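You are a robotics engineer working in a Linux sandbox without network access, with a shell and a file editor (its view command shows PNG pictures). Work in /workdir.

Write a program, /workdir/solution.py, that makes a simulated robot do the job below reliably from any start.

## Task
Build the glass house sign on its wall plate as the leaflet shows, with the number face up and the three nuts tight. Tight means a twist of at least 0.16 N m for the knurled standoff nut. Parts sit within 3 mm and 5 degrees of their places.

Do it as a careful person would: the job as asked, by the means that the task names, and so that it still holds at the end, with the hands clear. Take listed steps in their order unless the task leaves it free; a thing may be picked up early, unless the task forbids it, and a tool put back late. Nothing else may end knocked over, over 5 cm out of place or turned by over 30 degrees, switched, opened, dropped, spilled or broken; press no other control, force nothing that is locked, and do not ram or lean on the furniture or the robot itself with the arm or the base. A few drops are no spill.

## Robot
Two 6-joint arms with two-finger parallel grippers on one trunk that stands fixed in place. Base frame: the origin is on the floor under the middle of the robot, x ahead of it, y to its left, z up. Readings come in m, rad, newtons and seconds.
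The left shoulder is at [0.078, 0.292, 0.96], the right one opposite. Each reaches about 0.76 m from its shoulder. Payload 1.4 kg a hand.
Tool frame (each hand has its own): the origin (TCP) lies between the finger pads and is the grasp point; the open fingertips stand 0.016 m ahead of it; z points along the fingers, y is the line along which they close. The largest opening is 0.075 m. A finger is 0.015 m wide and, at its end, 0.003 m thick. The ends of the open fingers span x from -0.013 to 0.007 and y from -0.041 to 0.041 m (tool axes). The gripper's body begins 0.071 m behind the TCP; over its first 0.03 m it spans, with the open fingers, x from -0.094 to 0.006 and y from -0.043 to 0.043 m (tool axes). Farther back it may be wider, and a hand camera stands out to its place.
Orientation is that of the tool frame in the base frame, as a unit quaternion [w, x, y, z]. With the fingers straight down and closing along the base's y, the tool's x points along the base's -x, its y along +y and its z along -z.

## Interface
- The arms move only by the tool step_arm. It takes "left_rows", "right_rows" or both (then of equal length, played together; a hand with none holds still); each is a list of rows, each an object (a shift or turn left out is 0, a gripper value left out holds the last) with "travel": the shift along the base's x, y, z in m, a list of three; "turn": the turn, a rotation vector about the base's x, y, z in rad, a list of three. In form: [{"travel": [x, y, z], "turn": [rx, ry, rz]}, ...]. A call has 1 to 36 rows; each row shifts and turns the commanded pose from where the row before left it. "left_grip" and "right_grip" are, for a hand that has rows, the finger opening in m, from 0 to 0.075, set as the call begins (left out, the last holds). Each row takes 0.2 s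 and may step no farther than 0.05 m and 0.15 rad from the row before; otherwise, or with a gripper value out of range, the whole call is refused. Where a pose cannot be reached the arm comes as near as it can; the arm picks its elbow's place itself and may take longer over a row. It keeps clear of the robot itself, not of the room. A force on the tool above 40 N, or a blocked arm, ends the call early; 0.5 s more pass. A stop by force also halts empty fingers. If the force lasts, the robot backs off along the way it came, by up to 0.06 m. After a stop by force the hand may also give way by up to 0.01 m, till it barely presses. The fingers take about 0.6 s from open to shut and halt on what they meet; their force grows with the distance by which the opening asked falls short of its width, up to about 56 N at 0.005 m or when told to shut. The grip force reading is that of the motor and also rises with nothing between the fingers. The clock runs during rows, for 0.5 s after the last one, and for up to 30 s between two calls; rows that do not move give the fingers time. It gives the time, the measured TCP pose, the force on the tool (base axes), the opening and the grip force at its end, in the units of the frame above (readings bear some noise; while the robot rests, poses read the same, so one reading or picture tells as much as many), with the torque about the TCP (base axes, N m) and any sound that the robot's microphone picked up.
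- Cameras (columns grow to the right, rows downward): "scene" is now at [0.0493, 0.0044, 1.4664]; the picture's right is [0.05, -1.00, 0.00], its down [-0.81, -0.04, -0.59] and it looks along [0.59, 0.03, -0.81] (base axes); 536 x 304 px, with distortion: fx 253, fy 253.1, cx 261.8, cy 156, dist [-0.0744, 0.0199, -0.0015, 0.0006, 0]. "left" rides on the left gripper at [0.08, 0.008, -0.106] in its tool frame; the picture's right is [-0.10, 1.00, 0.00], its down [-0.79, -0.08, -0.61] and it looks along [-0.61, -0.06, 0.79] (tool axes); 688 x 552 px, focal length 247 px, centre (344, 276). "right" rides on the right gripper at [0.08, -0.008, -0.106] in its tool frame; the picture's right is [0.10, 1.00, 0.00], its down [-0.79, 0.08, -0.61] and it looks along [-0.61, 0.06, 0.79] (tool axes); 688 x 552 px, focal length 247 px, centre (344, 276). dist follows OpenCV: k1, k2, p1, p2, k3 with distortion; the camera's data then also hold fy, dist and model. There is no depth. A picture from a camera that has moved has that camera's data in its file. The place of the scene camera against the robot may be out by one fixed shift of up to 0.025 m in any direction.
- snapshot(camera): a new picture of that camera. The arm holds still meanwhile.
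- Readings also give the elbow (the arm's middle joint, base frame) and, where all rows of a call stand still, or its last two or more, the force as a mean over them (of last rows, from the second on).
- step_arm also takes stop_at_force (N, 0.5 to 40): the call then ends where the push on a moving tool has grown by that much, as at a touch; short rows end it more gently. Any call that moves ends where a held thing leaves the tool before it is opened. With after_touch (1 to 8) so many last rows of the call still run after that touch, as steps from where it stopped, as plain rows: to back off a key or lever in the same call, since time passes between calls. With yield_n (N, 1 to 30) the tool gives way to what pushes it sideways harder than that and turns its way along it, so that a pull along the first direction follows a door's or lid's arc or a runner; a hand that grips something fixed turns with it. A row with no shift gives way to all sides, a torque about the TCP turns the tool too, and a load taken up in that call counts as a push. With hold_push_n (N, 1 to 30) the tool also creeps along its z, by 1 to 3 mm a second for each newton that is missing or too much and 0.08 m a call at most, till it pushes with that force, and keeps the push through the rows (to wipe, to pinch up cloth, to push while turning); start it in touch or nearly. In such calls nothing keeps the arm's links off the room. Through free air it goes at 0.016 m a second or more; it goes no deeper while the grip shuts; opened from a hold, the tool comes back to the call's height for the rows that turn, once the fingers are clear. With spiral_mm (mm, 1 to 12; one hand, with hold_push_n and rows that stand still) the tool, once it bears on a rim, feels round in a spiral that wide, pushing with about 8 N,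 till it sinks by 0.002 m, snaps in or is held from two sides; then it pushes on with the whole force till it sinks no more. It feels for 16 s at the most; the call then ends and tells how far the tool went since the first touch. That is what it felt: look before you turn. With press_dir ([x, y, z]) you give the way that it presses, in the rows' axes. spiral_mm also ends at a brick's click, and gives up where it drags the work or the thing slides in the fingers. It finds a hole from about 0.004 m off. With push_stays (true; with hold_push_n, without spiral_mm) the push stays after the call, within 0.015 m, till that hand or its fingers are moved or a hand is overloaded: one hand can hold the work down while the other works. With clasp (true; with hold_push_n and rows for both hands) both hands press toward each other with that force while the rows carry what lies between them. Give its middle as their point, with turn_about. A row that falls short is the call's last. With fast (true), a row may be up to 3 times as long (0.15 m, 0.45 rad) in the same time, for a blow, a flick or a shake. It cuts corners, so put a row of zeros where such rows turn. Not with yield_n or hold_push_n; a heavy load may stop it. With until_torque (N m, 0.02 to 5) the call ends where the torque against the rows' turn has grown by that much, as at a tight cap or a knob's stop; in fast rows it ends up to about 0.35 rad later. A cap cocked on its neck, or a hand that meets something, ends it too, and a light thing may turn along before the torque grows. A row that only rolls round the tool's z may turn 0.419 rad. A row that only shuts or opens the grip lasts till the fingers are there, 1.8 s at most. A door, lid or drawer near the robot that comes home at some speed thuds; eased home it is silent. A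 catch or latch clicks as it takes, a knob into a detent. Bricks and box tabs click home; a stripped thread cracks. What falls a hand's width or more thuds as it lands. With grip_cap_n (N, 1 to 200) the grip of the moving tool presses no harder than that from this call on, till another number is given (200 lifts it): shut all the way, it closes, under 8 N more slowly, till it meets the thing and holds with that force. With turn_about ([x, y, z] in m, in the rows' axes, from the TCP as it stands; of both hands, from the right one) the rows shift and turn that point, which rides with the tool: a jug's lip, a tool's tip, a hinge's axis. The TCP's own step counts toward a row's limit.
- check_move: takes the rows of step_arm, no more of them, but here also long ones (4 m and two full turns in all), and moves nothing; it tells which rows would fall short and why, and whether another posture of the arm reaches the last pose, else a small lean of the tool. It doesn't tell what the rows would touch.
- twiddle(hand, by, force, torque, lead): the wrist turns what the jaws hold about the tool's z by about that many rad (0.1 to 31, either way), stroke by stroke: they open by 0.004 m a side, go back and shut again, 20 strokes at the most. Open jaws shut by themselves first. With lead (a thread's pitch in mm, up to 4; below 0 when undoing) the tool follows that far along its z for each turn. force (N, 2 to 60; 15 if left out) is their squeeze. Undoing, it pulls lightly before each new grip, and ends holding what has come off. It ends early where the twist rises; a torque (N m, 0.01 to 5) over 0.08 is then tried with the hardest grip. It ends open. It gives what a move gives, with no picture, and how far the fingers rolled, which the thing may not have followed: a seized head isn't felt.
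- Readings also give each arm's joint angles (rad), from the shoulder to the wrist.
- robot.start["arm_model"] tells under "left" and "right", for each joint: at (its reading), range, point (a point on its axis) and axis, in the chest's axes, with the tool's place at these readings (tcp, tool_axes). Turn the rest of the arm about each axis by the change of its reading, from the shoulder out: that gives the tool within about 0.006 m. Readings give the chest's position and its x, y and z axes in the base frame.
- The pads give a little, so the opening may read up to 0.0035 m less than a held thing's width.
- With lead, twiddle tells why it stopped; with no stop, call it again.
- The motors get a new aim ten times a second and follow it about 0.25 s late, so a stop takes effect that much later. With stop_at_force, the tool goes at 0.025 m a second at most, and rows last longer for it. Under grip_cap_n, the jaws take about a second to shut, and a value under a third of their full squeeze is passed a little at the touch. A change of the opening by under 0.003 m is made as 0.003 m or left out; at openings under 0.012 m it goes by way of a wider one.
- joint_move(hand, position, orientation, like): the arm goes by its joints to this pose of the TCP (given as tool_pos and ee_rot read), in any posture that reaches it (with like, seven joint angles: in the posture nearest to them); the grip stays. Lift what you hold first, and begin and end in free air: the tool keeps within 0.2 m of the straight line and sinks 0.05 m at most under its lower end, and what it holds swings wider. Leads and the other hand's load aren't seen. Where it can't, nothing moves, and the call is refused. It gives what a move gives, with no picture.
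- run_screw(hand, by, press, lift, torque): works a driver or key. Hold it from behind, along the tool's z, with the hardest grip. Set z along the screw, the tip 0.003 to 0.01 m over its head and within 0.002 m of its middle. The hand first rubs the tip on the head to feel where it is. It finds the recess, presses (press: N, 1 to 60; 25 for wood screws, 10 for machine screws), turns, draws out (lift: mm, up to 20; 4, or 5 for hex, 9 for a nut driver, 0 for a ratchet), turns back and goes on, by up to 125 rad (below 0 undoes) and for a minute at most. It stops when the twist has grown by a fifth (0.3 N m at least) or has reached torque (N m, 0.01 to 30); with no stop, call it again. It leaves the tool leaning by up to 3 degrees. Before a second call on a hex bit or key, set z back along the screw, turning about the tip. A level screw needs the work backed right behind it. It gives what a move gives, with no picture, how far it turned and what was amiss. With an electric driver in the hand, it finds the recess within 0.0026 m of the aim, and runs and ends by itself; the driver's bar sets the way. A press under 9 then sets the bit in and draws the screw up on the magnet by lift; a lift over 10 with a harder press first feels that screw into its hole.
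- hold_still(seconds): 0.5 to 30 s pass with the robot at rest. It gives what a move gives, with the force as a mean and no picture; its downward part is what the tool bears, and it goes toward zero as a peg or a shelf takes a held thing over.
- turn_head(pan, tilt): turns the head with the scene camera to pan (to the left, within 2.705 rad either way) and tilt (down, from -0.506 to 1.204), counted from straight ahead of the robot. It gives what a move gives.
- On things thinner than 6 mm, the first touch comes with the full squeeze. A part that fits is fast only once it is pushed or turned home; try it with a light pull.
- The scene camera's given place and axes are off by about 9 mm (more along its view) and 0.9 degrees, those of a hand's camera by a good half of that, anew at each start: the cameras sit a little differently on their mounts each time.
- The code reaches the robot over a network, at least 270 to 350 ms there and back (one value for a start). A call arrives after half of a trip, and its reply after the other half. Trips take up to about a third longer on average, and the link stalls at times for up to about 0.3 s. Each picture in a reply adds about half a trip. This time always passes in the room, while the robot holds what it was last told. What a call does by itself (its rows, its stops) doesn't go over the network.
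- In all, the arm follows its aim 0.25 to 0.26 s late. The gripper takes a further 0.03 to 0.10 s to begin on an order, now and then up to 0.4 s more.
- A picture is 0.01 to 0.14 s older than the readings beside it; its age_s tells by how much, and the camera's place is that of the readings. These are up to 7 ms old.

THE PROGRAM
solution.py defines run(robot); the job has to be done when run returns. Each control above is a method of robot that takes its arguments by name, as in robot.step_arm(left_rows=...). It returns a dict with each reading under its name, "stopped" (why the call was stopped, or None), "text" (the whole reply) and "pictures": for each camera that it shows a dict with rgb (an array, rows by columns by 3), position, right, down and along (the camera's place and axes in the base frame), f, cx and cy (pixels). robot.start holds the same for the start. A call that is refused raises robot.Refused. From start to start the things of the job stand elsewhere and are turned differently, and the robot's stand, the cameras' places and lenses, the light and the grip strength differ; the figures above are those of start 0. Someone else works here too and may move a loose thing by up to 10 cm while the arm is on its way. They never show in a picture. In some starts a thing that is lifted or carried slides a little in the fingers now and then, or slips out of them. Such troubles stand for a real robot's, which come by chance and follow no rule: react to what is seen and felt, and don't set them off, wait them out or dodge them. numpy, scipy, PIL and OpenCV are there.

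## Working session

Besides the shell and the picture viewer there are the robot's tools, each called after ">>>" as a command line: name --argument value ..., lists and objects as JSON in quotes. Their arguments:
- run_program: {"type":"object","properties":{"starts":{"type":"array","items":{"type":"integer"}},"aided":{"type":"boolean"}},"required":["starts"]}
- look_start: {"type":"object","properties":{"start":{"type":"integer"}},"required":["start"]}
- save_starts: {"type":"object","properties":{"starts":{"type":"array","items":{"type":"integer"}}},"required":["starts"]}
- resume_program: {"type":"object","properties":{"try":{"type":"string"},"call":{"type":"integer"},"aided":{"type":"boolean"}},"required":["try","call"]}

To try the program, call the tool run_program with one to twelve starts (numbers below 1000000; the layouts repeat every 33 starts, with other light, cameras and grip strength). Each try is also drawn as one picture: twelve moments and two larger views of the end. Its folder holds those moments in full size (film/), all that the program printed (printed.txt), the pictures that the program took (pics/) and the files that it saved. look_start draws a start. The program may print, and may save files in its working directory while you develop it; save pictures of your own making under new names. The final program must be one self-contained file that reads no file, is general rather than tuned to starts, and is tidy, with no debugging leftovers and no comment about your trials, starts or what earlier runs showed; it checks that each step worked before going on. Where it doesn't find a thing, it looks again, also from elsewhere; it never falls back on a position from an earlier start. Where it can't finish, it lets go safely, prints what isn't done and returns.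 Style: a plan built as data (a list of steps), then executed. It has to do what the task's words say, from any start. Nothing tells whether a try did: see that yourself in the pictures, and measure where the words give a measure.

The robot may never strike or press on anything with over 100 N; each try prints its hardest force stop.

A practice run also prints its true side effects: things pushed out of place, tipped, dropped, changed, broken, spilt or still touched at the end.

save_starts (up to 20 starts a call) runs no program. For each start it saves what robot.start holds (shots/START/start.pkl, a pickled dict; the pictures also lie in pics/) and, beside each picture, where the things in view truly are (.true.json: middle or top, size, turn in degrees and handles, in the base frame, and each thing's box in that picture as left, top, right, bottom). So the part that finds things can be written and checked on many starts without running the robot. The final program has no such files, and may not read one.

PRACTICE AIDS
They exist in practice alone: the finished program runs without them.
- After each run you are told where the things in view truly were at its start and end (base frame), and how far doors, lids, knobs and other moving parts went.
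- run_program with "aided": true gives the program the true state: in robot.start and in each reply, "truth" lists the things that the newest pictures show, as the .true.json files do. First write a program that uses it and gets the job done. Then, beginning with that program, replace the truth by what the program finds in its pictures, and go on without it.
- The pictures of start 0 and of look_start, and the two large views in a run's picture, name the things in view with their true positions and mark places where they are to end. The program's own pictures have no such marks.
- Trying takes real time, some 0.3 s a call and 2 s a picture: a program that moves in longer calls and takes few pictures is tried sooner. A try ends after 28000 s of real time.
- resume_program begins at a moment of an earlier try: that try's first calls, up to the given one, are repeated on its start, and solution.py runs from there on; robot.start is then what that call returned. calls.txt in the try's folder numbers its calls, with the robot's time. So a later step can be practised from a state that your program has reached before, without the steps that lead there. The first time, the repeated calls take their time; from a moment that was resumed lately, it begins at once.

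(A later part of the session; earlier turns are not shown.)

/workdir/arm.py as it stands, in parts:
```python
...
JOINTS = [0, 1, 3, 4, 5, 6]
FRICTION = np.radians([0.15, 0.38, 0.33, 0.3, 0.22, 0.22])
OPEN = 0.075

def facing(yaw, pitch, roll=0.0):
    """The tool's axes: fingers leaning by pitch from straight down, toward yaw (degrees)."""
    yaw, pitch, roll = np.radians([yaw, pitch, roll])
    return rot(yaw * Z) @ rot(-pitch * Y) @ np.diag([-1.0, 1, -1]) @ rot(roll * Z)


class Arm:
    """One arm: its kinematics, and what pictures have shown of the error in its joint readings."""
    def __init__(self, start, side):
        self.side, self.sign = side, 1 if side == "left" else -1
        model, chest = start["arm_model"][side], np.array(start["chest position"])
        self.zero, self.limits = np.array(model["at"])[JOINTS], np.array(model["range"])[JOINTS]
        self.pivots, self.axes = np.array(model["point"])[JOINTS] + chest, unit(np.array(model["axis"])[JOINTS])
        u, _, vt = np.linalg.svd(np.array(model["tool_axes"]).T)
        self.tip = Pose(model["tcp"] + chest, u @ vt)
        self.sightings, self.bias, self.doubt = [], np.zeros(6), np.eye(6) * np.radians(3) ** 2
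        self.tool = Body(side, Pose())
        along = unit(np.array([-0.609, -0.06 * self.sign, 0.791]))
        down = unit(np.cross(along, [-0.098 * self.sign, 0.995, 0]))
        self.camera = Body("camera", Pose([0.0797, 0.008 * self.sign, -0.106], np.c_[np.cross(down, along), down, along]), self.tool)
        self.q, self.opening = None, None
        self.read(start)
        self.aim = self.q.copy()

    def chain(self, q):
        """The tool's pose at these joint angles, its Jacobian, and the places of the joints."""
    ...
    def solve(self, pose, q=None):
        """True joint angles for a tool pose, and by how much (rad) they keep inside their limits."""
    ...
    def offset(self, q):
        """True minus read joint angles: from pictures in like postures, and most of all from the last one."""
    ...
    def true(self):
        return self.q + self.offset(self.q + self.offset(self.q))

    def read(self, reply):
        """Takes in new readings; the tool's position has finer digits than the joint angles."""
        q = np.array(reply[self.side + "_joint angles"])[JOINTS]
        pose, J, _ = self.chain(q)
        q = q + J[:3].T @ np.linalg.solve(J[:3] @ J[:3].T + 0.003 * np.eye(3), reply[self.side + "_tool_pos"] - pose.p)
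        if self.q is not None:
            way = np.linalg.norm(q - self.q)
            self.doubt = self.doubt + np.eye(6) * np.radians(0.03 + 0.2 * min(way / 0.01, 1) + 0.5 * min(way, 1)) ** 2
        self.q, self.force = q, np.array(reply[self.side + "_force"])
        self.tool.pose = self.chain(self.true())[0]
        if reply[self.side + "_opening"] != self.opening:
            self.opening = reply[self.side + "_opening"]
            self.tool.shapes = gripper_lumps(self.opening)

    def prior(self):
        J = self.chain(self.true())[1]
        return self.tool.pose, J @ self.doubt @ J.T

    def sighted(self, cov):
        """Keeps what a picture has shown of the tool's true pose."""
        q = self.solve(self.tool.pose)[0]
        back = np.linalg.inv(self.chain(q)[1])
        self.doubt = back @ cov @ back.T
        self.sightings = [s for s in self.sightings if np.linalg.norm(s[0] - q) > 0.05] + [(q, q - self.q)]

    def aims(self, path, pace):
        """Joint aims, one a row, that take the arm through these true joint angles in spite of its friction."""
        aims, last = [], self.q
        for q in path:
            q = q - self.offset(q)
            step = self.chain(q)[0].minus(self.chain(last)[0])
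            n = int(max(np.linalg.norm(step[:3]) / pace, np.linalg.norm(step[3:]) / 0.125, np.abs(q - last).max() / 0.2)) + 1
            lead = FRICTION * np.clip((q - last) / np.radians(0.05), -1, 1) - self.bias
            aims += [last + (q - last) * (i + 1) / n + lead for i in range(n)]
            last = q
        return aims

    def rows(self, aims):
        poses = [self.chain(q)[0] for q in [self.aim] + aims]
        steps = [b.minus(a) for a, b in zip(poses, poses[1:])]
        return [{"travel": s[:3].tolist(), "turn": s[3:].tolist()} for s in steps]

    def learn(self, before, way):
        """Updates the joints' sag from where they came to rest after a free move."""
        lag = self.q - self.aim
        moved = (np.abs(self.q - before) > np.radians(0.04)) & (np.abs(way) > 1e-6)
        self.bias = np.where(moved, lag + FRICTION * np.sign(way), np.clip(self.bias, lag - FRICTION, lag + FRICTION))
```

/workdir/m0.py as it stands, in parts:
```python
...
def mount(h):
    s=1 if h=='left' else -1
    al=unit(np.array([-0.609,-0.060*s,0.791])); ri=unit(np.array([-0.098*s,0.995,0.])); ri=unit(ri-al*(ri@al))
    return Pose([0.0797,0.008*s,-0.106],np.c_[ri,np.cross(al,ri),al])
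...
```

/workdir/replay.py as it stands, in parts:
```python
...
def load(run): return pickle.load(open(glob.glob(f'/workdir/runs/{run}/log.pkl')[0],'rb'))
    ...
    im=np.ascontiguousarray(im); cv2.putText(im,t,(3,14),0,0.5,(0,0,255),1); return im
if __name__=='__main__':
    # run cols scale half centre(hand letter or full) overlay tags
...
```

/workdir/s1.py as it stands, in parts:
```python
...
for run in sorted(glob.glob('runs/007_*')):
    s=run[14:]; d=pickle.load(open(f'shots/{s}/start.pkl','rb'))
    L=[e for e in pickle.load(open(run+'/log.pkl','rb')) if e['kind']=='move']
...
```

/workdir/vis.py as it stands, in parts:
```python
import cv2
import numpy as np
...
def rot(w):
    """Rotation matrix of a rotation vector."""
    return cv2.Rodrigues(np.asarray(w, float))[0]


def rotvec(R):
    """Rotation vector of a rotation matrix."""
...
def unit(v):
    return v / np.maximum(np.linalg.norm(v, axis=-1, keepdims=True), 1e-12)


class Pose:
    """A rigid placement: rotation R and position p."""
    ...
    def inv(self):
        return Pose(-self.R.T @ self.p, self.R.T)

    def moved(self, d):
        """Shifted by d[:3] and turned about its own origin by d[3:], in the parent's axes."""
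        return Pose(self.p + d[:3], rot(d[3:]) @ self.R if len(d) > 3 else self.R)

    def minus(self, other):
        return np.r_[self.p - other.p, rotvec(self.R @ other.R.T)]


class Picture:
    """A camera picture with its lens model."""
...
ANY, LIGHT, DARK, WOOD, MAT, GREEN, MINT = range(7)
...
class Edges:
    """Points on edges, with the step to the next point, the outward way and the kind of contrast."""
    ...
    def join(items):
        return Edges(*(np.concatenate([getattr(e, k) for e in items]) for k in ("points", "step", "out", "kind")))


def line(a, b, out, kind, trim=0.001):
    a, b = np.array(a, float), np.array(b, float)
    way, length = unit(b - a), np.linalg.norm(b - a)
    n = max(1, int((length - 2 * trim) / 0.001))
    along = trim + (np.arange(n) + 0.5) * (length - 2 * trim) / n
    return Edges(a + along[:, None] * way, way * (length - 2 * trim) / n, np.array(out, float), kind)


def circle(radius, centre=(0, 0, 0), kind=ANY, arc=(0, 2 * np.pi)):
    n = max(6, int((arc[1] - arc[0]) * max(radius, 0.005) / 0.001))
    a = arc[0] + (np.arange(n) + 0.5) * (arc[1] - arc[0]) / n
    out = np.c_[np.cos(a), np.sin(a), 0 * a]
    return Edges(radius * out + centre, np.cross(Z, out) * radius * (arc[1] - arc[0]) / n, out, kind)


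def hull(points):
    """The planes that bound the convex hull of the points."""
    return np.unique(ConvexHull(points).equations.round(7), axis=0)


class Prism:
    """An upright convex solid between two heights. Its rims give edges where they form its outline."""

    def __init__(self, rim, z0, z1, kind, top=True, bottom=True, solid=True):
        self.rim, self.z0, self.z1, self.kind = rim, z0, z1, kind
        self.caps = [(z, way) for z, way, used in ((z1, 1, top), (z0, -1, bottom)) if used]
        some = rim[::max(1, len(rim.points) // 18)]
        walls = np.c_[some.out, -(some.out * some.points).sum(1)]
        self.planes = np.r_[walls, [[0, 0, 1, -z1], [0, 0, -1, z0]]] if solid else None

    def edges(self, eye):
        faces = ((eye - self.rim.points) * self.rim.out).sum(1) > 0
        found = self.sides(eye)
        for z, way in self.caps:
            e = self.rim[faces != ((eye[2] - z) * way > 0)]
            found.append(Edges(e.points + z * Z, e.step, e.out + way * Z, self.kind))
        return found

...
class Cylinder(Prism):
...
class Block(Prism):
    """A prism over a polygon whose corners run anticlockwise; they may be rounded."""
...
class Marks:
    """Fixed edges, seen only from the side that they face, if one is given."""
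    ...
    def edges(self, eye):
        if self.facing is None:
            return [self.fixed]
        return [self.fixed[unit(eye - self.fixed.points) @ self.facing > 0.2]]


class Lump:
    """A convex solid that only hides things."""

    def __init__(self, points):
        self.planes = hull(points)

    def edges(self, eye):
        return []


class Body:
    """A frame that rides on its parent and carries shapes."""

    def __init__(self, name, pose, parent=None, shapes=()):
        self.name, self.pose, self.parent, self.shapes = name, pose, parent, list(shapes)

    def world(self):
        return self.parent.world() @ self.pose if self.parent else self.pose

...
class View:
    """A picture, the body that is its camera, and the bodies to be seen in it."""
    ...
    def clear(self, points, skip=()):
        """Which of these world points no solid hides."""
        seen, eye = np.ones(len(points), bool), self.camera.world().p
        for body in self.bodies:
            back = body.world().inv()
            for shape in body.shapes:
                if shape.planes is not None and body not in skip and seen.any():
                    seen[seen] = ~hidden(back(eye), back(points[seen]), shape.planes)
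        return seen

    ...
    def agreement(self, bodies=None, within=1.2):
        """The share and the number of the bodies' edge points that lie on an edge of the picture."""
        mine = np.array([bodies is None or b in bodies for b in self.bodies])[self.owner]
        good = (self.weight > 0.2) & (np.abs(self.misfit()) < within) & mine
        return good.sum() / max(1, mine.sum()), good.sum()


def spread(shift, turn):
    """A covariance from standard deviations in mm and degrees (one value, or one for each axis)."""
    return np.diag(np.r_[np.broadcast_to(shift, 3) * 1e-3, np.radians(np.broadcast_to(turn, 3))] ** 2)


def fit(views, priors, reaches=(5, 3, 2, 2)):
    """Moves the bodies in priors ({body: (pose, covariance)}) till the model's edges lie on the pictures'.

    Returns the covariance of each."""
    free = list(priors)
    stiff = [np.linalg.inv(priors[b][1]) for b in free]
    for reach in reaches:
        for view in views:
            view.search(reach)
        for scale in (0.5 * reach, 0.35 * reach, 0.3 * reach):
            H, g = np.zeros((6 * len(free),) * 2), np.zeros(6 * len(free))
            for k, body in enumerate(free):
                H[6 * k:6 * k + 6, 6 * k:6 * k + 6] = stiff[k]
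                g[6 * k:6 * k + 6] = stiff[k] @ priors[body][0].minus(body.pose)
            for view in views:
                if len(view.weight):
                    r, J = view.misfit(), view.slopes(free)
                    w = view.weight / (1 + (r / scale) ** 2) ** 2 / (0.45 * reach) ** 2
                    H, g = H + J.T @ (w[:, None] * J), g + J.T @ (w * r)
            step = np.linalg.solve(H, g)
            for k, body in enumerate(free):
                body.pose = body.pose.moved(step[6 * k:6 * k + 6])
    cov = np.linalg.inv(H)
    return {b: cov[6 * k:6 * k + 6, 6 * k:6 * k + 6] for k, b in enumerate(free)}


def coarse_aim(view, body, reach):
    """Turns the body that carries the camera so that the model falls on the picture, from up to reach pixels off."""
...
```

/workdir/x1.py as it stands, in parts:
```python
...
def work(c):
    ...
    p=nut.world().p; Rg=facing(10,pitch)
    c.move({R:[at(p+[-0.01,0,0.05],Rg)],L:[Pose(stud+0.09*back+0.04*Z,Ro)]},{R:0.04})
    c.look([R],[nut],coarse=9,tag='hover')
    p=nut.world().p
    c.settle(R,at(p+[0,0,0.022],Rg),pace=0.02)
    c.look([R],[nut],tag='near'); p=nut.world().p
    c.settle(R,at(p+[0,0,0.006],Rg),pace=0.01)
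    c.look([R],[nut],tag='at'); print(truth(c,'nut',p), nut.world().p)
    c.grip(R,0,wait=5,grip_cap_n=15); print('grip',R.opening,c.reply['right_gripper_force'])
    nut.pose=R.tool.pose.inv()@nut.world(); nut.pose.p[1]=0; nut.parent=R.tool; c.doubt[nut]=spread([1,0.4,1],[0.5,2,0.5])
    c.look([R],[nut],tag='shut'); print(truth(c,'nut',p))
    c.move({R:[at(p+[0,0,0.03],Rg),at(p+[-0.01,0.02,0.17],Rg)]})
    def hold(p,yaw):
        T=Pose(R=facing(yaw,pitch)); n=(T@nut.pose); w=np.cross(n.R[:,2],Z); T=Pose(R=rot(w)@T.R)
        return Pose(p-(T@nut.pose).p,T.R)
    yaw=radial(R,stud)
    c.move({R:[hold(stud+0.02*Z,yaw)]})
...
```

View /workdir/tmp/a.png

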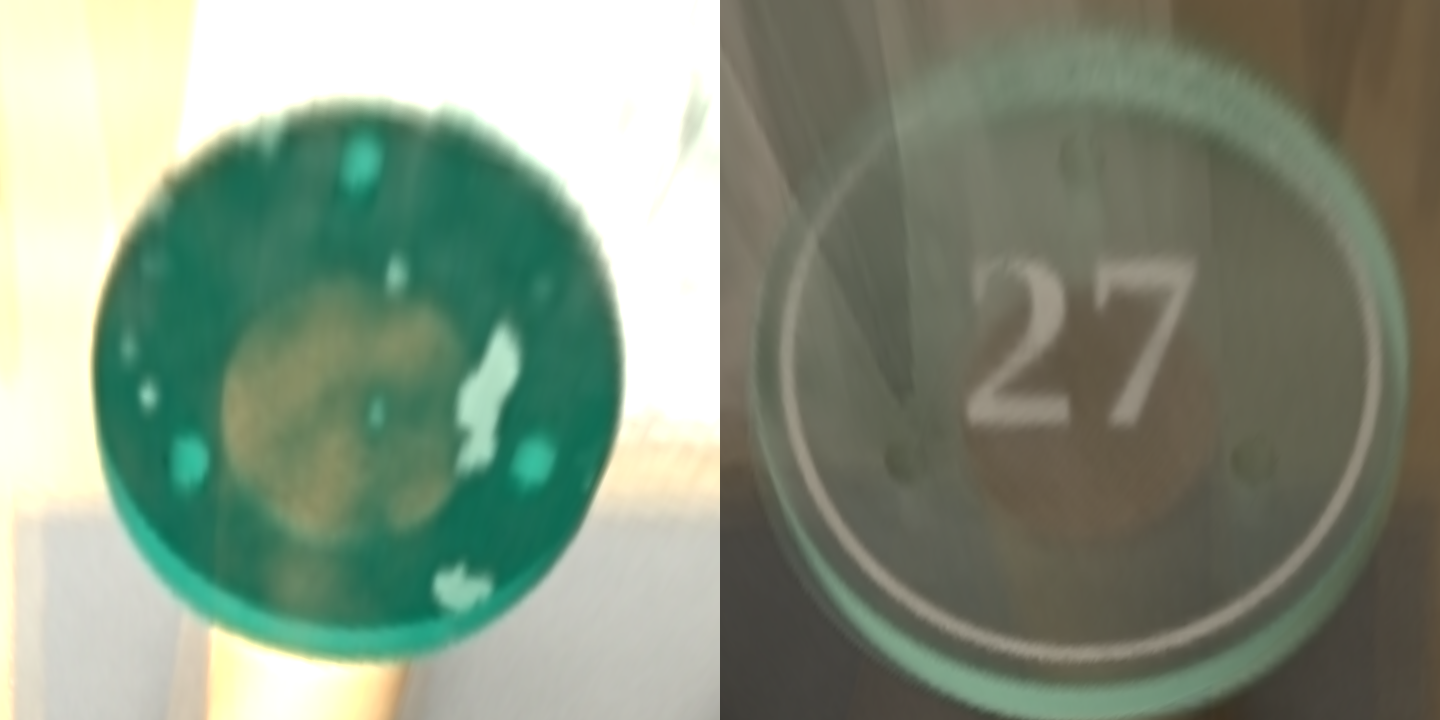

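```bash
cd /workdir && cp vis.py vis_old.py && python3 - <<'E'
s=open('vis.py').read()
# solids carry a cloud of surface points for clearance checks
s=s.replace('''        self.planes = np.r_[walls, [[0, 0, 1, -z1], [0, 0, -1, z0]]] if solid else None
''','''        self.planes = np.r_[walls, [[0, 0, 1, -z1], [0, 0, -1, z0]]]
        self.cloud = np.concatenate([rim.points[::5] + z * Z for z in np.linspace(z0, z1, int((z1 - z0) / 0.008) + 2)])
''').replace("top=True, bottom=True, solid=True):","top=True, bottom=True):")
s=s.replace('''    """A convex solid that only hides things."""

    def __init__(self, points):
        self.planes = hull(points)
''','''    """A convex solid that is in the way but gives no edges."""

    def __init__(self, points):
        self.cloud, self.planes = points, np.unique(ConvexHull(points).equations.round(7), axis=0)
''').replace('''def hull(points):
    """The planes that bound the convex hull of the points."""
    return np.unique(ConvexHull(points).equations.round(7), axis=0)


''','')
s=s.replace('''    def __init__(self, name, pose, parent=None, shapes=()):
        self.name, self.pose, self.parent, self.shapes = name, pose, parent, list(shapes)
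''','''    def __init__(self, name, pose, parent=None, shapes=(), doubt=None):
        self.name, self.pose, self.parent, self.shapes, self.doubt = name, pose, parent, list(shapes), doubt

    def hand_over(self, parent, doubt):
        """Lets the body ride on another parent from now on."""
        self.pose, self.parent, self.doubt = parent.world().inv() @ self.world(), parent, doubt

    def solids(self):
        return [shape for shape in self.shapes if shape.planes is not None]
''')
s=s.replace('''            for shape in body.shapes:
                if shape.planes is not None and body not in skip and seen.any():
''','''            for shape in body.solids():
                if body not in skip and seen.any():
''')
s=s.replace('''                    H, g = H + J.T @ (w[:, None] * J), g + J.T @ (w * r)
''','''                    H, g = H + J.T @ (w[:, None] * J), g + J.T @ (w * r)
                    # Blur and shading swell or shrink each outline a little, so its size tells nothing of its distance.
                    for i in np.unique(view.owner) if swell else ():
                        own = w * (view.owner == i)
                        share = 1 / (own.sum() + 1 / swell ** 2)
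                        H, g = H - share * np.outer(own @ J, own @ J), g - share * (own @ J) * (own @ r)
''').replace("def fit(views, priors, reaches=(5, 3, 2, 2)):","def fit(views, priors, reaches=(5, 3, 2, 2), swell=0.0):")
open('vis.py','w').write(s)
E
cat > kit.py <<'E'
from vis import *

# The kit, in the board's frame: its origin is on the mat under the wall plate's middle.
STUDS = [0.05 * np.array([np.cos(a), np.sin(a), 0]) for a in np.radians([0, 120, 240])]
STUD_TOP = 0.123
POST_TOP = 0.06
POSTS = {"green": (0.02, 0.235), "clear": (0.02, -0.235)}
MAT_FRONT, MAT_BACK, MAT_SIDE = -0.179, 0.137, 0.347
ROW_X = -0.13
ROW_Y = {"long": (0.206, 0.258, 0.31), "short": (0.05, 0.102, 0.154),
         "bush": (-0.05, -0.102, -0.154), "nut": (-0.206, -0.258, -0.31)}
RADIUS = {"long": 0.0093, "short": 0.0093, "bush": 0.0103, "nut": 0.0113, "green": 0.0673, "clear": 0.0824}
HEIGHT = {"long": 0.028, "short": 0.016, "bush": 0.005, "nut": 0.0145, "green": 0.005, "clear": 0.005}
SEAT = {"long": 0.055, "green": 0.083, "short": 0.088, "clear": 0.104, "bush": 0.109, "nut": 0.114}
SHANK = 0.004
# Runs of the outline of the number on the clear disc, in mm, with the paint on their left.
NUMBER = [[(-16.2, 27), (-16.2, 3.5)], [(-10.7, 5), (-10.7, 19)], [(7.5, 12.5), (-11, 27.5)],
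          [(-6, 17.5), (7.5, 6.3), (16, 4.2), (23, 7.5), (25.7, 15)],
          [(25, -28.5), (25, -5)], [(19.5, -6.5), (19.5, -21)], [(18, -22), (-16, -8)], [(-16, -13.7), (23, -29.2)]]


def box(lo, hi):
    return np.array([(x, y, z) for x in (lo[0], hi[0]) for y in (lo[1], hi[1]) for z in (lo[2], hi[2])])


def board_shapes():
    """The mat's rim, the nest, the posts and the bushes' holders; then the board, the table and the leaflet's room."""
    rim = [line([MAT_BACK, -MAT_SIDE, 0], [MAT_BACK, MAT_SIDE, 0], X, MAT),
           line([MAT_FRONT, -MAT_SIDE, -0.001], [MAT_FRONT, MAT_SIDE, -0.001], -X, MAT)]
    rim += [line([MAT_FRONT, s * MAT_SIDE, 0], [MAT_BACK, s * MAT_SIDE, 0], s * Y, MAT) for s in (-1, 1)]
    nest = [(0.058 * np.cos(a), 0.058 * np.sin(a)) for a in np.radians(np.arange(30, 360, 60))]
    return ([Marks(Edges.join(rim)), Block(nest, 0, 0.05, WOOD, top=False)]
            + [Cylinder(0.0338, 0, POST_TOP, WOOD, at=at, top=False) for at in POSTS.values()]
            + [Cylinder(0.0086, 0, 0.012, WOOD, at=(ROW_X, y), top=False) for y in ROW_Y["bush"]]
            + [Lump(box((-0.181, -0.35, -0.02), (0.14, 0.35, -0.001))), Lump(box((-0.4, -0.7, -0.06), (0.4, 0.7, -0.02))),
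               Lump(box((0.15, -0.35, -0.02), (0.3, 0.35, 0.25)))])


def plate_shapes():
    shapes = [Block([s[:2] for s in STUDS], 0.05, SEAT["long"], ANY, rounding=0.0148)]
    for s in STUDS:
        shapes += [Cylinder(0.003, SEAT["long"] + 0.001, STUD_TOP - 0.002, ANY, at=s, top=False, bottom=False),
                   Cylinder(0.0018, STUD_TOP - 0.001, STUD_TOP, ANY, at=s, bottom=False)]
    return shapes


def part_shapes(kind, contrast=LIGHT):
    """A part's shapes. Its origin is the middle of its underside (of a bush: of its flange's underside)."""
    r, h = RADIUS[kind], HEIGHT[kind]
    if kind == "nut":
        return [Cylinder(r, 0, h - 0.0015, contrast, top=False), Cylinder(r - 0.0013, h - 0.0015, h, contrast, bottom=False)]
    if kind == "green":
        return [Cylinder(r, 0, h, GREEN), Marks(Edges.join([circle(0.005, s + h * Z, MINT) for s in STUDS]), Z)]
    if kind == "clear":
        inner = circle(0.0715, h * Z)
        paint = [circle(0.0755, h * Z, LIGHT), Edges(inner.points, inner.step, -inner.out, LIGHT)]
        for run in NUMBER:
            p = np.c_[np.array(run) * 1e-3, np.full(len(run), h)]
            paint += [line(a, b, np.cross(unit(b - a), Z), LIGHT, 0.0003) for a, b in zip(p, p[1:])]
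        return [Cylinder(r, 0, h, MINT), Marks(Edges.join(paint), Z)]
    return [Cylinder(r, 0, h, contrast)]


def rest_place(kind, i=0):
    """Where the kit's layout has a part."""
    if kind in POSTS:
        return np.array([*POSTS[kind], POST_TOP])
    return np.array([ROW_X, ROW_Y[kind][i], 0.012 if kind == "bush" else 0.0])


# A finger in the tool's frame, in mm (x, y outward from its pad, z): runs of its outline with their outward ways,
# and the corners of its two convex pieces. APEX is the corner that is lowest when the hand leans.
FINGER = [([(-6.7, 0, 14.7), (-16, 0, 5), (-26, 0.5, -6.7), (-39.4, 1.3, -23.1)], (-1, 0, 1)),
          ([(5.9, 3.2, 14), (5.9, 6.3, -4), (6, 7.7, -11.7), (5.9, 16.3, -31.9), (6, 22.9, -47.9)], (0, 1, 0)),
          ([(5, 0, 16), (-7, 0, 16)], (0, -1, 0.3)),
          ([(6, 0.3, 16), (6, 2.7, 16)], (0, 0, 1))]
FINGER_PIECES = [[(6, 0, 16), (-8, 0, 16), (6, 3, 16), (-8, 3, 16), (6, 0, -12), (6, 8, -12), (-31, 0, -12), (-31, 8, -12)],
                 [(6, 0, -12), (6, 8, -12), (-31, 0, -12), (-31, 8, -12), (6, 0, -70), (6, 30, -60), (-60, 0, -45),
                  (-94, 0, -70), (-94, 25, -70)]]
APEX = np.array([0.006, 0, 0.016])


def on_finger(points, side, opening):
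    return (np.array(points) * 1e-3 + opening / 2 * Y) * [1, side, 1]


def finger_marks(opening):
    runs = []
    for side in (-1, 1):
        for points, out in FINGER:
            p = on_finger(points, side, opening)
            runs += [line(a, b, np.array(out) * [1, side, 1], DARK, 0.0002) for a, b in zip(p, p[1:])]
    return [Marks(Edges.join(runs))]


@lru_cache(64)
def gripper_shapes(opening, margin=0.0):
    """The fingers, grown by a margin, the gripper's body and the wrist."""
    grown = box([-margin] * 3, [margin] * 3) if margin else np.zeros((1, 3))
    fingers = [Lump((on_finger(piece, side, opening)[:, None] + grown).reshape(-1, 3))
               for side in (-1, 1) for piece in FINGER_PIECES]
    return fingers + [Lump(box((-0.096, -0.046, -0.101), (0.008, 0.046, -0.069))), Lump(box((-0.08, -0.036, -0.23), (-0.008, 0.036, -0.1)))]


def camera_shapes(mount):
    """The hand camera's housing and its stalk."""
    housing = mount(box([-0.012, -0.012, -0.02], [0.012, 0.012, 0.002]))
    return [Lump(housing), Lump(np.r_[box((0.0, -0.006, -0.098), (0.008, 0.006, -0.082)), mount.p + box([-0.006] * 3, [0.006] * 3)])]
E
sed -i 's/^import cv2$/from functools import lru_cache\n\nimport cv2/' vis.py
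python3 - <<'E'
s=open('/workdir/arm.py').read()
s=s.replace('''FRICTION = np.radians([0.15, 0.38, 0.33, 0.3, 0.22, 0.22])
''','''FRICTION = np.radians([0.16, 0.4, 0.3, 0.26, 0.24, 0.22])
PLAY = np.radians([0.13, 0, 0, 0, 0, 0])
''')
s=s.replace("self.sightings, self.bias, self.doubt = [], np.zeros(6), np.eye(6) * np.radians(3) ** 2","self.sightings, self.doubt = [], np.eye(6) * np.radians(3) ** 2\n        self.sag, self.slack = np.zeros(6), np.zeros(6)")
s=s.replace("        self.q, self.opening = None, None\n","        self.fittings = camera_shapes(self.camera.pose)\n        self.q = np.array(start[side + \"_joint angles\"])[JOINTS]\n")
s=s.replace("        return self.q + self.offset(self.q + self.offset(self.q))","        return self.q + self.slack + self.offset(self.q + self.offset(self.q))")
a=s.index("        if self.q is not None:"); b=s.index("    def prior(self)")
s=s[:a]+'''        way = np.linalg.norm(q - self.q)
        self.doubt = self.doubt + np.eye(6) * np.radians(0.03 + 0.1 * min(way / 0.01, 1) + 0.5 * min(way, 1)) ** 2
        self.slack = np.clip(self.slack - (q - self.q), -PLAY, PLAY)
        self.q, self.opening = q, reply[self.side + "_opening"]
        self.force, self.torque = np.array(reply[self.side + "_force"]), np.array(reply[self.side + "_wrist_torque"])
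        self.tool.pose, self.tool.shapes = self.chain(self.true())[0], gripper_shapes(round(self.opening, 3), 0.0012)

'''+s[b:]
s=s.replace("[(q, q - self.q)]","[(q, q - self.q - self.slack)]")
a=s.index("    def aims(self")
s=s[:a]+'''    def aims(self, path, pace):
        """Joint aims, one a row, that take the arm through these true joint angles in spite of friction and play."""
        aims, last = [self.aim], self.true()
        for q in path:
            end = q - self.offset(q) - self.sag + (FRICTION + PLAY) * np.clip((q - last) / np.radians(0.1), -1, 1)
            step = self.chain(end)[0].minus(self.chain(aims[-1])[0])
            n = int(max(np.linalg.norm(step[:3]) / pace, np.linalg.norm(step[3:]) / 0.135, np.abs(end - aims[-1]).max() / 0.2)) + 1
            aims += list(np.linspace(aims[-1], end, n + 1)[1:])
            last = q
        return aims[1:]

    def run_up(self, q):
        """Aims that bring every joint to rest at q from the side that it comes from when the hand sinks."""
        sink = np.linalg.solve(self.chain(q)[1], [0, 0, -0.004, 0, 0, 0])
        way = np.where((sink < 0) & np.array([0, 1, 1, 1, 0, 0], bool), -1, 1)
        end = q - self.offset(q) - self.sag + (FRICTION + PLAY) * way
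        back = way * (2 * (FRICTION + PLAY) + np.maximum(np.abs(sink), np.radians(0.15)))
        return [end - back, end - back, end - 0.3 * back, end]

    def rows(self, aims):
        """The rows for step_arm that lead through these aims."""
        rows, last = [], self.aim
        for aim in aims:
            for n in range(1, 20):
                poses = [self.chain(q)[0] for q in np.linspace(last, aim, n + 1)]
                steps = [b.minus(a) for a, b in zip(poses, poses[1:])]
                if all(np.linalg.norm(s[:3]) < 0.0495 and np.linalg.norm(s[3:]) < 0.149 for s in steps):
                    break
            rows += [{"travel": s[:3].tolist(), "turn": s[3:].tolist()} for s in steps]
            last = aim
        return rows

    def learn(self, way, gain):
        """Updates the joints' sag from where they came to rest after a free move that ended this way."""
        lag = self.q - self.aim
        sag = np.where(np.abs(way) > np.radians(0.08), lag + FRICTION * np.sign(way), np.clip(self.sag, lag - FRICTION, lag + FRICTION))
        self.sag = self.sag + gain * (sag - self.sag)

    def bearing(self, point):
        """The way from the shoulder to a point, in degrees."""
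        return np.degrees(np.arctan2(*(point - self.pivots[0])[1::-1]))

    def reaches(self, *poses, spare=0.05):
        q = self.true() if self.sightings else self.q
        for pose in poses:
            q, room = self.solve(pose, q)
            if room < spare:
                return False
        return True
'''
open('/workdir/arm.py','w').write(s)
E
cat > cell.py <<'E'
from arm import *
from devlog import *  # DEV

TRAVEL_HEIGHT = 0.147


class Stuck(Exception):
    """A step that can't be done."""


def apex_at(point, R):
    """The tool pose that has the fingers' lowest corner at a point."""
    return Pose(point - R @ APEX, R)


def shifted(pose, by):
    return Pose(pose.p + by, pose.R)


def straight(a, b, step=0.012):
    """Poses on the straight way from a to b."""
    d = b.minus(a)
    n = int(max(np.linalg.norm(d[:3]) / step, np.linalg.norm(d[3:]) / 0.2)) + 1
    return [a.moved(d * (i + 1) / n) for i in range(n)]


def gap(solids, points):
    """How far the points keep from the convex solids."""
    return min((points @ s.planes[:, :3].T + s.planes[:, 3]).max(1).min() for s in solids)


class Cell:
    """The robot, its model of the work place, and the means to move and to look."""

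    def __init__(self, robot):
        self.robot = robot
        self.arms = [Arm(robot.start, side) for side in ("left", "right")]
        self.board = Body("board", Pose(), None, board_shapes())
        self.plate = Body("plate", Pose(), self.board, plate_shapes(), spread([1, 1, 0.2], [0.2, 0.2, 1]))
        self.parts = [Body(kind, Pose(rest_place(kind, i)), self.board, part_shapes(kind), spread([2, 2, 0.2], [0.2, 0.2, 2]))
                      for kind in RADIUS for i in range(1 if kind in POSTS else 3)]

    def things(self):
        return [self.board, self.plate] + self.parts

    def bodies(self):
        return self.things() + [arm.tool for arm in self.arms]

    def other(self, arm):
        return self.arms[arm is self.arms[0]]

    def held(self, arm):
        return [part for part in self.parts if part.parent is arm.tool]

    def hand(self, arm, opening):
        return gripper_shapes(round(opening, 3)) + arm.fittings

    def clearance(self, arm, pose, opening, skip=()):
        """How far the hand at this pose keeps from the things on the table."""
        solids = self.hand(arm, opening)
        corners, least, cloud = pose(np.concatenate([s.cloud for s in solids])), 1.0, []
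        for body in self.things():
            if body not in skip and body.parent not in [a.tool for a in self.arms]:
                place = body.world()
                least = min(least, gap(body.solids(), place.inv()(corners)))
                cloud += [place(s.cloud) for s in body.solids()]
        return min(least, gap(solids, pose.inv()(np.concatenate(cloud))))

    def apart(self, poses):
        """How far the two hands at these poses keep from each other, with what they hold."""
        solids = {arm: self.hand(arm, 0.05) for arm in poses}
        clouds = {arm: poses[arm](np.concatenate([s.cloud for s in solids[arm]]
                                                 + [part.pose(s.cloud) for part in self.held(arm) for s in part.solids()]))
                  for arm in poses}
        return min(gap(solids[arm], poses[arm].inv()(clouds[self.other(arm)])) for arm in poses)

    def play(self, aims, grips=None, gain=0.0, wait=1, **options):
        """Sends joint aims to the arms. Tells whether they were played to their end."""
        rows = {arm: arm.rows(a) for arm, a in aims.items()}
        count = max(len(r) for r in rows.values()) + wait
        ways = {arm: a[-1] - ([arm.aim] + a)[-2] for arm, a in aims.items()}
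        for first in range(0, count, 36):
            call = dict(options)
            for arm in aims:
                call[arm.side + "_rows"] = (rows[arm] + [{}] * (count - len(rows[arm])))[first:first + 36]
                if grips and arm in grips:
                    call[arm.side + "_grip"] = grips[arm]
            reply = self.robot.step_arm(**call)
            cut = bool(reply["stopped"]) or "out of reach" in reply["text"]
            for arm in self.arms:
                arm.read(reply)
            if cut:
                for arm in aims:
                    arm.aim = arm.q - arm.sag
                return False
        for arm in aims:
            arm.aim = aims[arm][-1]
            arm.learn(ways[arm], gain)
        return True

    def route(self, arm, poses):
        path, q = [], arm.true()
        for pose in poses:
            q, room = arm.solve(pose, q)
            if room < 0:
                note("unreachable", pose.p, q)  # DEV
                raise Stuck(f"the {arm.side} hand can't reach {np.round(pose.p, 2)}")
            path.append(q)
        return path

    def move(self, arm, poses, grip=None, pace=0.02, **options):
        """Takes an arm through these true tool poses."""
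        return self.play({arm: arm.aims(self.route(arm, poses), pace)}, None if grip is None else {arm: grip}, **options)

    def grip(self, arm, opening, wait=2, **options):
        return self.play({arm: [arm.aim]}, {arm: opening}, wait=wait, **options)

    def raised(self, arm, q):
        """Joint angles near q at which the hand and its load pass over everything on the board."""
        pose = arm.chain(q)[0]
        cloud = [s.cloud for s in self.hand(arm, 0.05)] + [part.pose(s.cloud) for part in self.held(arm) for s in part.solids()]
        short = self.board.pose.p[2] + TRAVEL_HEIGHT - pose(np.concatenate(cloud))[:, 2].min()
        home = unit((arm.pivots[0] - pose.p) * [1, 1, 0])
        for back in np.arange(0, 0.1, 0.01) if short > 0 else ():
            higher, room = arm.solve(shifted(pose, short * Z + back * home), q)
            if room > 0.01:
                return higher
        return q

    def overhead(self, arm, goal):
        """Joint angles that lead straight up, across and straight down to a tool pose."""
        first, last = arm.true(), self.route(arm, [goal])[0]
        path = []
        for q in (first, last):
            low, high = arm.chain(q)[0], arm.chain(self.raised(arm, q))[0]
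            path.append([q] + [arm.solve(pose, q)[0] for pose in straight(low, high, 0.04)])
        across = np.linspace(path[0][-1], path[1][-1], int(np.abs(path[0][-1] - path[1][-1]).max() / 0.35) + 2)[1:-1]
        path = path[0] + [self.raised(arm, q) for q in across] + path[1][::-1]
        return [q for q, before in zip(path[1:], path) if np.abs(q - before).max() > 1e-3] or [last]

    def travel(self, goals, grips=None, pace=0.042):
        """Takes the hands over the work to these poses."""
        return self.play({arm: arm.aims(self.overhead(arm, goal), pace) for arm, goal in goals.items()}, grips, gain=0.8, wait=2)

    def settle(self, arm, pose, within=0.0007, tries=4, way=()):
        """Brings the tool to rest at a pose, as far as the readings tell; each try comes in from the same side."""
        misses = []  # DEV
        for i in range(tries):
            path = self.route(arm, list(way if i == 0 else ()) + [pose])
            if not self.play({arm: arm.aims(path[:-1], 0.02) + arm.run_up(path[-1])}, gain=0.7):
                return False
            misses.append(fmt(arm.tool.pose.p - pose.p))  # DEV
            if np.linalg.norm((arm.tool.pose.p - pose.p) * [1, 1, 0.5]) < within:
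                break
        note("  settle", arm.side, *misses)  # DEV
        return True

    def picture(self, camera):
        return Picture(self.robot.snapshot(camera=camera)["pictures"][camera])

    def look(self, arms, free=(), coarse=0, tag=""):
        """Takes pictures with these hands and fits their poses, and those of the free bodies."""
        views = [View(self.picture(arm.side), arm.camera, self.bodies()) for arm in arms]
        priors = {arm.tool: arm.prior() for arm in arms}
        record(self, "state", tag, len(arms))  # DEV
        if coarse:
            for arm, view in zip(arms, views):
                coarse_aim(view, arm.tool, coarse)
            fit(views, priors, (8, 6, 4) if coarse > 12 else (5,))
        priors.update({body: (body.pose, body.doubt) for body in free})
        cov = fit(views, priors, swell=0.5)
        record(self, "fitted", tag, len(arms), views, priors)  # DEV
        for arm in arms:
            arm.sighted(cov[arm.tool])
        for body in free:
            body.doubt = cov[body] + np.minimum(spread(0.25, 0.25), np.diag(np.diag(body.doubt - cov[body])))
        return views
E
cat > devlog.py <<'E'
import pickle, time, builtins, os
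import numpy as np
np.set_printoptions(linewidth=200, suppress=True, precision=4, legacy="1.25")
T0 = time.time()
os.makedirs("log", exist_ok=True) if "runs" in os.getcwd() or os.getcwd() != "/workdir" else None
STATE = dict(calls=0, move=0.0, pic=0.0, pics=0, n=0, recent=[], reply={}, truth=None)


def note(*a):
    with open("dev.txt", "a") as f:
        builtins.print(*a, file=f)


def fmt(d):
    d = np.asarray(d)
    return "[" + " ".join("%.1f" % v for v in d[:3] * 1e3) + (" ; " + " ".join("%.1f" % v for v in np.degrees(d[3:])) if len(d) > 3 else "") + "]"


class Spy:
    def __init__(self, robot):
        self.robot, self.start, self.Refused = robot, robot.start, robot.Refused

    def __getattr__(self, name):
        def call(**k):
            t = time.time()
            STATE["calls"] += 1
            r = getattr(self.robot, name)(**k)
            if r.get("truth"):
                STATE["truth"] = r["truth"]
            if name == "snapshot":
                STATE["pic"] += time.time() - t
                STATE["pics"] += 1
                STATE["recent"] = STATE["recent"][-3:] + [(k["camera"], r["pictures"][k["camera"]])]
            else:
                STATE["move"] += time.time() - t
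                STATE["reply"] = {a: b for a, b in r.items() if a not in ("pictures", "truth")}
                odd = [l for l in r["text"].split("\n") if "reach" in l or "sound" in l or "stop" in l or "heard" in l]
                if odd:
                    note("   !!", r["time"], odd)
            return r
        return call


def state(c):
    B = c.bodies() + [a.camera for a in c.arms]
    return [(b.name, b.pose.p, b.pose.R, B.index(b.parent) if b.parent else None) for b in B], [a.opening for a in c.arms]


def record(c, kind, tag, n, views=None, priors=None):
    if kind == "state":
        STATE["before"] = state(c)
        return
    STATE["n"] += 1
    B = c.bodies()
    pickle.dump(dict(tag=tag, before=STATE["before"], state=state(c), pics=STATE["recent"][-n:], truth=STATE["truth"], reply=STATE["reply"],
                     priors={B.index(b): (p.p, p.R, cov) for b, (p, cov) in priors.items() if b in B}), open("log/%03d.pkl" % STATE["n"], "wb"))
    items = list(priors.items())
    note("look#%d" % STATE["n"], tag, *[f"| {b.name} {fmt(b.pose.minus(p[0]))} " + "/".join("%.2f" % v.agreement(None if b.name in ("left", "right") else [b])[0]
                                       for v in views if b.name not in ("left", "right") or v.camera.parent is b) for b, p in items[:5]])


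NAMES = {"long": "long", "short": "short", "bush": "bush", "nut": "nut", "green": "green", "clear": "clear", "plate": "plate"}


def truth(body):
    p = body.world().p
    T = [t for t in STATE["truth"] or [] if NAMES[body.name] in t["name"]]
    if not T:
        return ""
    t = min(T, key=lambda t: np.linalg.norm(t["centre"] - p))
    return f"true {t['centre']} foot {t['foot_top_z'][0]} yaw {t['yaw']} tilt {t['tilt']}"


def checkpoint(c, name):
    robot, c.robot = c.robot, None
    pickle.dump((c, {k: STATE[k] for k in ("calls", "n")}), open(f"ck_{name}.pkl", "wb"))
    c.robot = robot
    note(f"=== {name}: calls {STATE['calls']} sim {STATE['reply'].get('time')} real {time.time() - T0:.0f} cpu {time.process_time():.0f} move {STATE['move']:.0f} pic {STATE['pic']:.0f}/{STATE['pics']}")
E
cat > job.py <<'E'
from cell import *

# How high over a part's origin the fingers' lowest corner takes it, and how far its foot reaches under that origin.
GRIP_HEIGHT = {"long": 0.013, "short": 0.006, "bush": -0.001, "nut": 0.006}
FOOT = {"long": 0, "short": 0, "bush": SHANK, "nut": 0}
WIDE = 0.04
DISC_GAP = 0.02


class Job(Cell):
    """The steps of the assembly."""

    def park(self, arm):
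        return Pose([0.33, 0.37 * arm.sign, self.board.pose.p[2] + 0.24], facing(0, 35))

    def stud(self, i, height):
        return self.plate.world()(STUDS[i] + height * Z)

    def calibrate(self):
        """Finds where each hand camera sits on its gripper, from the outline of the fingers against the wall."""
        self.travel({arm: Pose([0.48, 0.3 * arm.sign, 1.05], facing(0, 80)) for arm in self.arms})
        views = {arm: [] for arm in self.arms}
        for opening in (OPEN, 0.045, 0.018):
            self.play({arm: [arm.aim] for arm in self.arms}, {arm: opening for arm in self.arms}, wait=2)
            for arm in self.arms:
                fingers = Body("fingers", Pose(), arm.tool, finger_marks(arm.opening))
                views[arm].append(View(self.picture(arm.side), arm.camera, [fingers]))
        for arm in self.arms:
            nominal = arm.camera.pose
            fit(views[arm], {arm.camera: (nominal, spread(4, 0.01))}, (16, 12, 8, 5, 4))
            fit(views[arm], {arm.camera: (nominal, spread(2, 0.2))}, (3, 2, 2, 1.5))
            note("mount", arm.side, fmt(arm.camera.pose.minus(nominal)), [round(v.agreement()[0], 2) for v in views[arm]])  # DEV

    def survey(self):
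        """Looks over the board with both hands, which shows the arms' errors and where the parts are."""
        self.travel({arm: apex_at(self.board.pose([-0.16, 0.16 * arm.sign, 0.17]), facing(-15 * arm.sign, 45)) for arm in self.arms},
                    {arm: OPEN for arm in self.arms})
        self.look(self.arms, self.parts + [self.plate], coarse=33, tag="survey")

    def watch_pose(self, worker, poses, target, height):
        """A pose from which the other hand's camera sees the target from the side while the worker is at these poses."""
        arm = self.other(worker)
        ahead = np.degrees(np.arctan2(*(target - (poses[0] @ worker.camera.pose).p)[1::-1]))
        choices = [(abs(angle - 85) / 25 + (distance - 0.22) / 0.05 + abs(skew) / 25 + (pitch - 45) / 30, angle, distance, skew, pitch)
                   for angle in (115, 100, 85, 70, 55, 40) for distance in (0.22, 0.25, 0.29, 0.34)
                   for skew in (-15, 0, 15, 30) for pitch in (45, 55, 65)]
        for _, angle, distance, skew, pitch in sorted(choices):
            way = ahead - arm.sign * angle
            R = facing(way + arm.sign * skew, pitch)
            eye = target - distance * rot(np.radians(way) * Z) @ X + (height + 0.0015 * (45 - pitch) * (height < 0.08)) * Z
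            pose = Pose(eye - R @ arm.camera.pose.p, R)
            sight = (pose @ arm.camera.pose).inv()(target)
            if (-0.75 < sight[1] / sight[2] < -0.1 and min(self.apart({arm: pose, worker: p}) for p in poses) > 0.03
                    and arm.reaches(pose, spare=0.06) and self.clearance(arm, pose, OPEN) > 0.015):
                note("  watch", arm.side, angle, distance, skew, pitch)  # DEV
                return pose
        raise Stuck(f"the {arm.side} hand finds no place to watch from")

    def best_yaw(self, arm, points, pitch, opening, skip, need):
        """The yaw nearest to the arm's own way at which the fingers get to all these points with room to spare."""
        for turn in (0, 10, -10, 20, -20, 30, -30, 45, -45):
            yaw = arm.bearing(points[0]) - arm.sign * turn
            poses = [apex_at(point, facing(yaw, pitch)) for point in points]
            if arm.reaches(*poses) and self.clearance(arm, poses[-1], opening, skip) > need:
                return yaw
        return None

    def plan_grasp(self, part, stud):
        """Chooses the hand, its lean, and its yaw at the part and at the stud."""
        kind, plans = part.name, []
        source = part.world().p + GRIP_HEIGHT[kind] * Z
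        release = STUD_TOP - 0.002 if kind == "nut" else SEAT[kind] + 0.008
        at_stud = [self.stud(stud, height + GRIP_HEIGHT[kind]) for height in (STUD_TOP + 0.02, release)]
        for arm in self.arms:
            for pitch in (45, 50, 54, 57, 60, 62):
                take = self.best_yaw(arm, [source + 0.05 * Z, source], pitch, WIDE, [part], 0.004)
                put = None if take is None else self.best_yaw(arm, at_stud, pitch, 0.03, [part], 0.004)
                if put is not None:
                    plans.append((pitch + 100 * np.linalg.norm((source - arm.pivots[0])[:2]), arm, pitch, take, put))
                    break
        if not plans:
            raise Stuck(f"no hand can take the {kind} to its stud")
        return min(plans, key=lambda plan: plan[0])[1:]

    def pick(self, arm, part, R):
        """Takes a small part. Tells whether the fingers hold it."""
        kind, other = part.name, self.other(arm)
        self.travel({arm: apex_at(part.world()([-0.01, 0, 0.06]), R), other: self.park(other)}, {arm: WIDE})
        self.look([arm], [part], coarse=9, tag="hover")
        way = straight(arm.tool.pose, apex_at(part.world().p + 0.03 * Z, R), 0.02)
        for _ in range(3):
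            goal = apex_at(part.world().p + GRIP_HEIGHT[kind] * Z, R)
            self.settle(arm, goal, 0.001, 3, way)
            self.look([arm], tag="grasp")
            way, miss = (), arm.tool.pose(APEX) - goal(APEX)
            if np.linalg.norm(miss) < 0.0016:
                break
        note("  grasp miss", fmt(miss), truth(part), part.world().p)  # DEV
        self.grip(arm, 0, wait=5, grip_cap_n=12)
        note("  opening", arm.opening, STATE["reply"][arm.side + "_gripper_force"])  # DEV
        if abs(arm.opening - 2 * RADIUS[kind] + 0.001) > 0.004:
            return False
        part.hand_over(arm.tool, spread([1, 0.3, 1], [0.4, 1.5, 0.4]))
        part.pose.p[1] = 0
        part.shapes = part_shapes(kind, ANY)
        return True

    def carrying(self, part, point, R):
        """The tool pose, turned about as R, that holds the part upright with its origin at a point."""
        R = rot(np.cross(R @ part.pose.R[:, 2], Z)) @ R
        return Pose(point - R @ part.pose.p, R)

    def slip_on(self, kind, stud):
        """Puts a barrel, a bush or a nut on a stud."""
        part = min((p for p in self.parts if p.name == kind and p.parent is self.board), key=lambda p: abs(p.pose.p[1]))
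        arm, pitch, take, put = self.plan_grasp(part, stud)
        note("plan", kind, stud, arm.side, pitch, round(take), round(put))  # DEV
        other, R = self.other(arm), facing(put, pitch)
        if not self.pick(arm, part, facing(take, pitch)):
            raise Stuck("missed")

        def over(height):
            return self.carrying(part, self.stud(stud, height), R)

        def report(what):  # DEV
            note("  " + what, fmt(self.plate.world().inv()(part.world().p) - STUDS[stud]), np.degrees(part.world().R[:2, 2]).round(1), truth(part), "F", arm.force, "plate", fmt(self.plate.pose.minus(Pose())))  # DEV

        top = STUD_TOP + FOOT[kind]
        watch = self.watch_pose(arm, [over(top + 0.02), over(top - 0.02)], self.stud(stud, STUD_TOP), 0.045)
        self.travel({arm: over(top + 0.016), other: watch}, {other: OPEN})
        self.look([arm, other], [part, self.plate], coarse=9, tag="over")
        report("over")  # DEV
        for _ in range(5):
            self.settle(arm, over(top + 0.005))
            self.look([arm, other], [part, self.plate], tag="align")
            report("align")  # DEV
            if np.linalg.norm((part.world().p - self.stud(stud, top))[:2]) < 0.001:
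                break
        self.move(arm, straight(arm.tool.pose, over(top - (0.006 if kind == "nut" else 0.008)), 0.004))
        part.doubt = part.doubt + spread([0.5, 0.1, 0.5], [0.2, 2, 0.2])
        self.plate.doubt = self.plate.doubt + spread([0.5, 0.5, 0.1], [0.2, 0.2, 0.5])
        self.look([arm, other], [part, self.plate], tag="on")
        report("on")  # DEV
        if kind != "nut":
            self.move(arm, straight(arm.tool.pose, over(SEAT[kind] + (0.003 if kind == "bush" else 0.008)), 0.006))
            self.look([arm, other], [part, self.plate], tag="low")  # DEV
            report("low")  # DEV
        else:
            self.move(arm, self.swing(arm.tool.pose, stud, -20))
        self.grip(arm, 0.034, wait=1)
        part.hand_over(self.plate, spread([0.4, 0.4, 2], [0.3, 0.3, 0.1]))
        part.pose, part.stud = Pose(STUDS[stud] + (STUD_TOP - 0.0025 if kind == "nut" else SEAT[kind]) * Z), stud
        self.move(arm, straight(arm.tool.pose, shifted(arm.tool.pose, 0.025 * Z)))
        self.plate.doubt = self.plate.doubt + spread([0.5, 0.5, 0.1], [0.2, 0.2, 0.5])
        self.look([arm, other], [part, self.plate], coarse=6, tag="done")
        report("done")  # DEV

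    def swing(self, pose, stud, angle):
        """Tool poses on the way round a stud."""
        axis, n = self.stud(stud, STUD_TOP), int(abs(angle) / 7.5) + 1
        return [Pose(axis, rot(np.radians(angle) * (i + 1) / n * Z)) @ Pose(-axis) @ pose for i in range(n)]

    def plan_disc(self, disc):
        """Chooses a hand and a hold on the disc's rim that serve both at the post and over the studs.

        Returns the hand, and the tool's pose in the disc's frame on the rim and just outside it."""
        kind = disc.name
        source, goal = disc.world(), self.plate.world() @ Pose(SEAT[kind] * Z)
        choices = []
        for arm in self.arms:
            own = (arm.bearing(source.p) + arm.bearing(goal.p)) / 2
            cross = source.p[1] * arm.sign < self.board.pose.p[1] * arm.sign
            choices += [(abs(yaw - own) / 30 + abs(aside) / 25 + 2 * cross + 0.3 * (roll * arm.sign > 0), arm.side, yaw, aside, roll)
                        for yaw in range(-80, 81, 10) for aside in (0, 20, -20, 40, -40, 60, -60, 80, -80) for roll in (-90, 90)]
        for _, side, yaw, aside, roll in sorted(choices):
            arm, R = self.arms[side == "right"], facing(yaw, 90, roll)
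            inward = rot(np.radians(yaw + aside) * Z) @ X
            hold = Pose(HEIGHT[kind] / 2 * Z - (RADIUS[kind] - 0.014) * inward - R @ [-0.003, 0, 0.008], R)
            clear = shifted(hold, -0.036 * inward)
            if (arm.reaches(source @ clear, source @ hold, goal @ hold, goal @ clear, shifted(goal @ hold, 0.06 * Z), spare=0.07)
                    and self.clearance(arm, source @ hold, DISC_GAP, [disc]) > 0.006
                    and self.clearance(arm, source @ clear, DISC_GAP) > 0.005
                    and self.clearance(arm, goal @ hold, 0.013, [disc]) > 0.004):
                note("plan", kind, side, yaw, aside, roll)  # DEV
                return arm, hold, clear
        raise Stuck(f"no hand can take the {kind} disc to the studs")

    def lay_disc(self, kind):
        """Takes a disc by its rim and lowers it over the three studs."""
        disc = next(p for p in self.parts if p.name == kind)
        arm, hold, clear = self.plan_disc(disc)
        other = self.other(arm)

        def report(what):  # DEV
            note("  " + what, fmt((self.plate.world().inv() @ disc.world()).minus(Pose())), truth(disc), "F", arm.force, "plate", fmt(self.plate.pose.minus(Pose())))  # DEV

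        def over(height):
            return self.plate.world() @ Pose(height * Z) @ disc.pose.inv()

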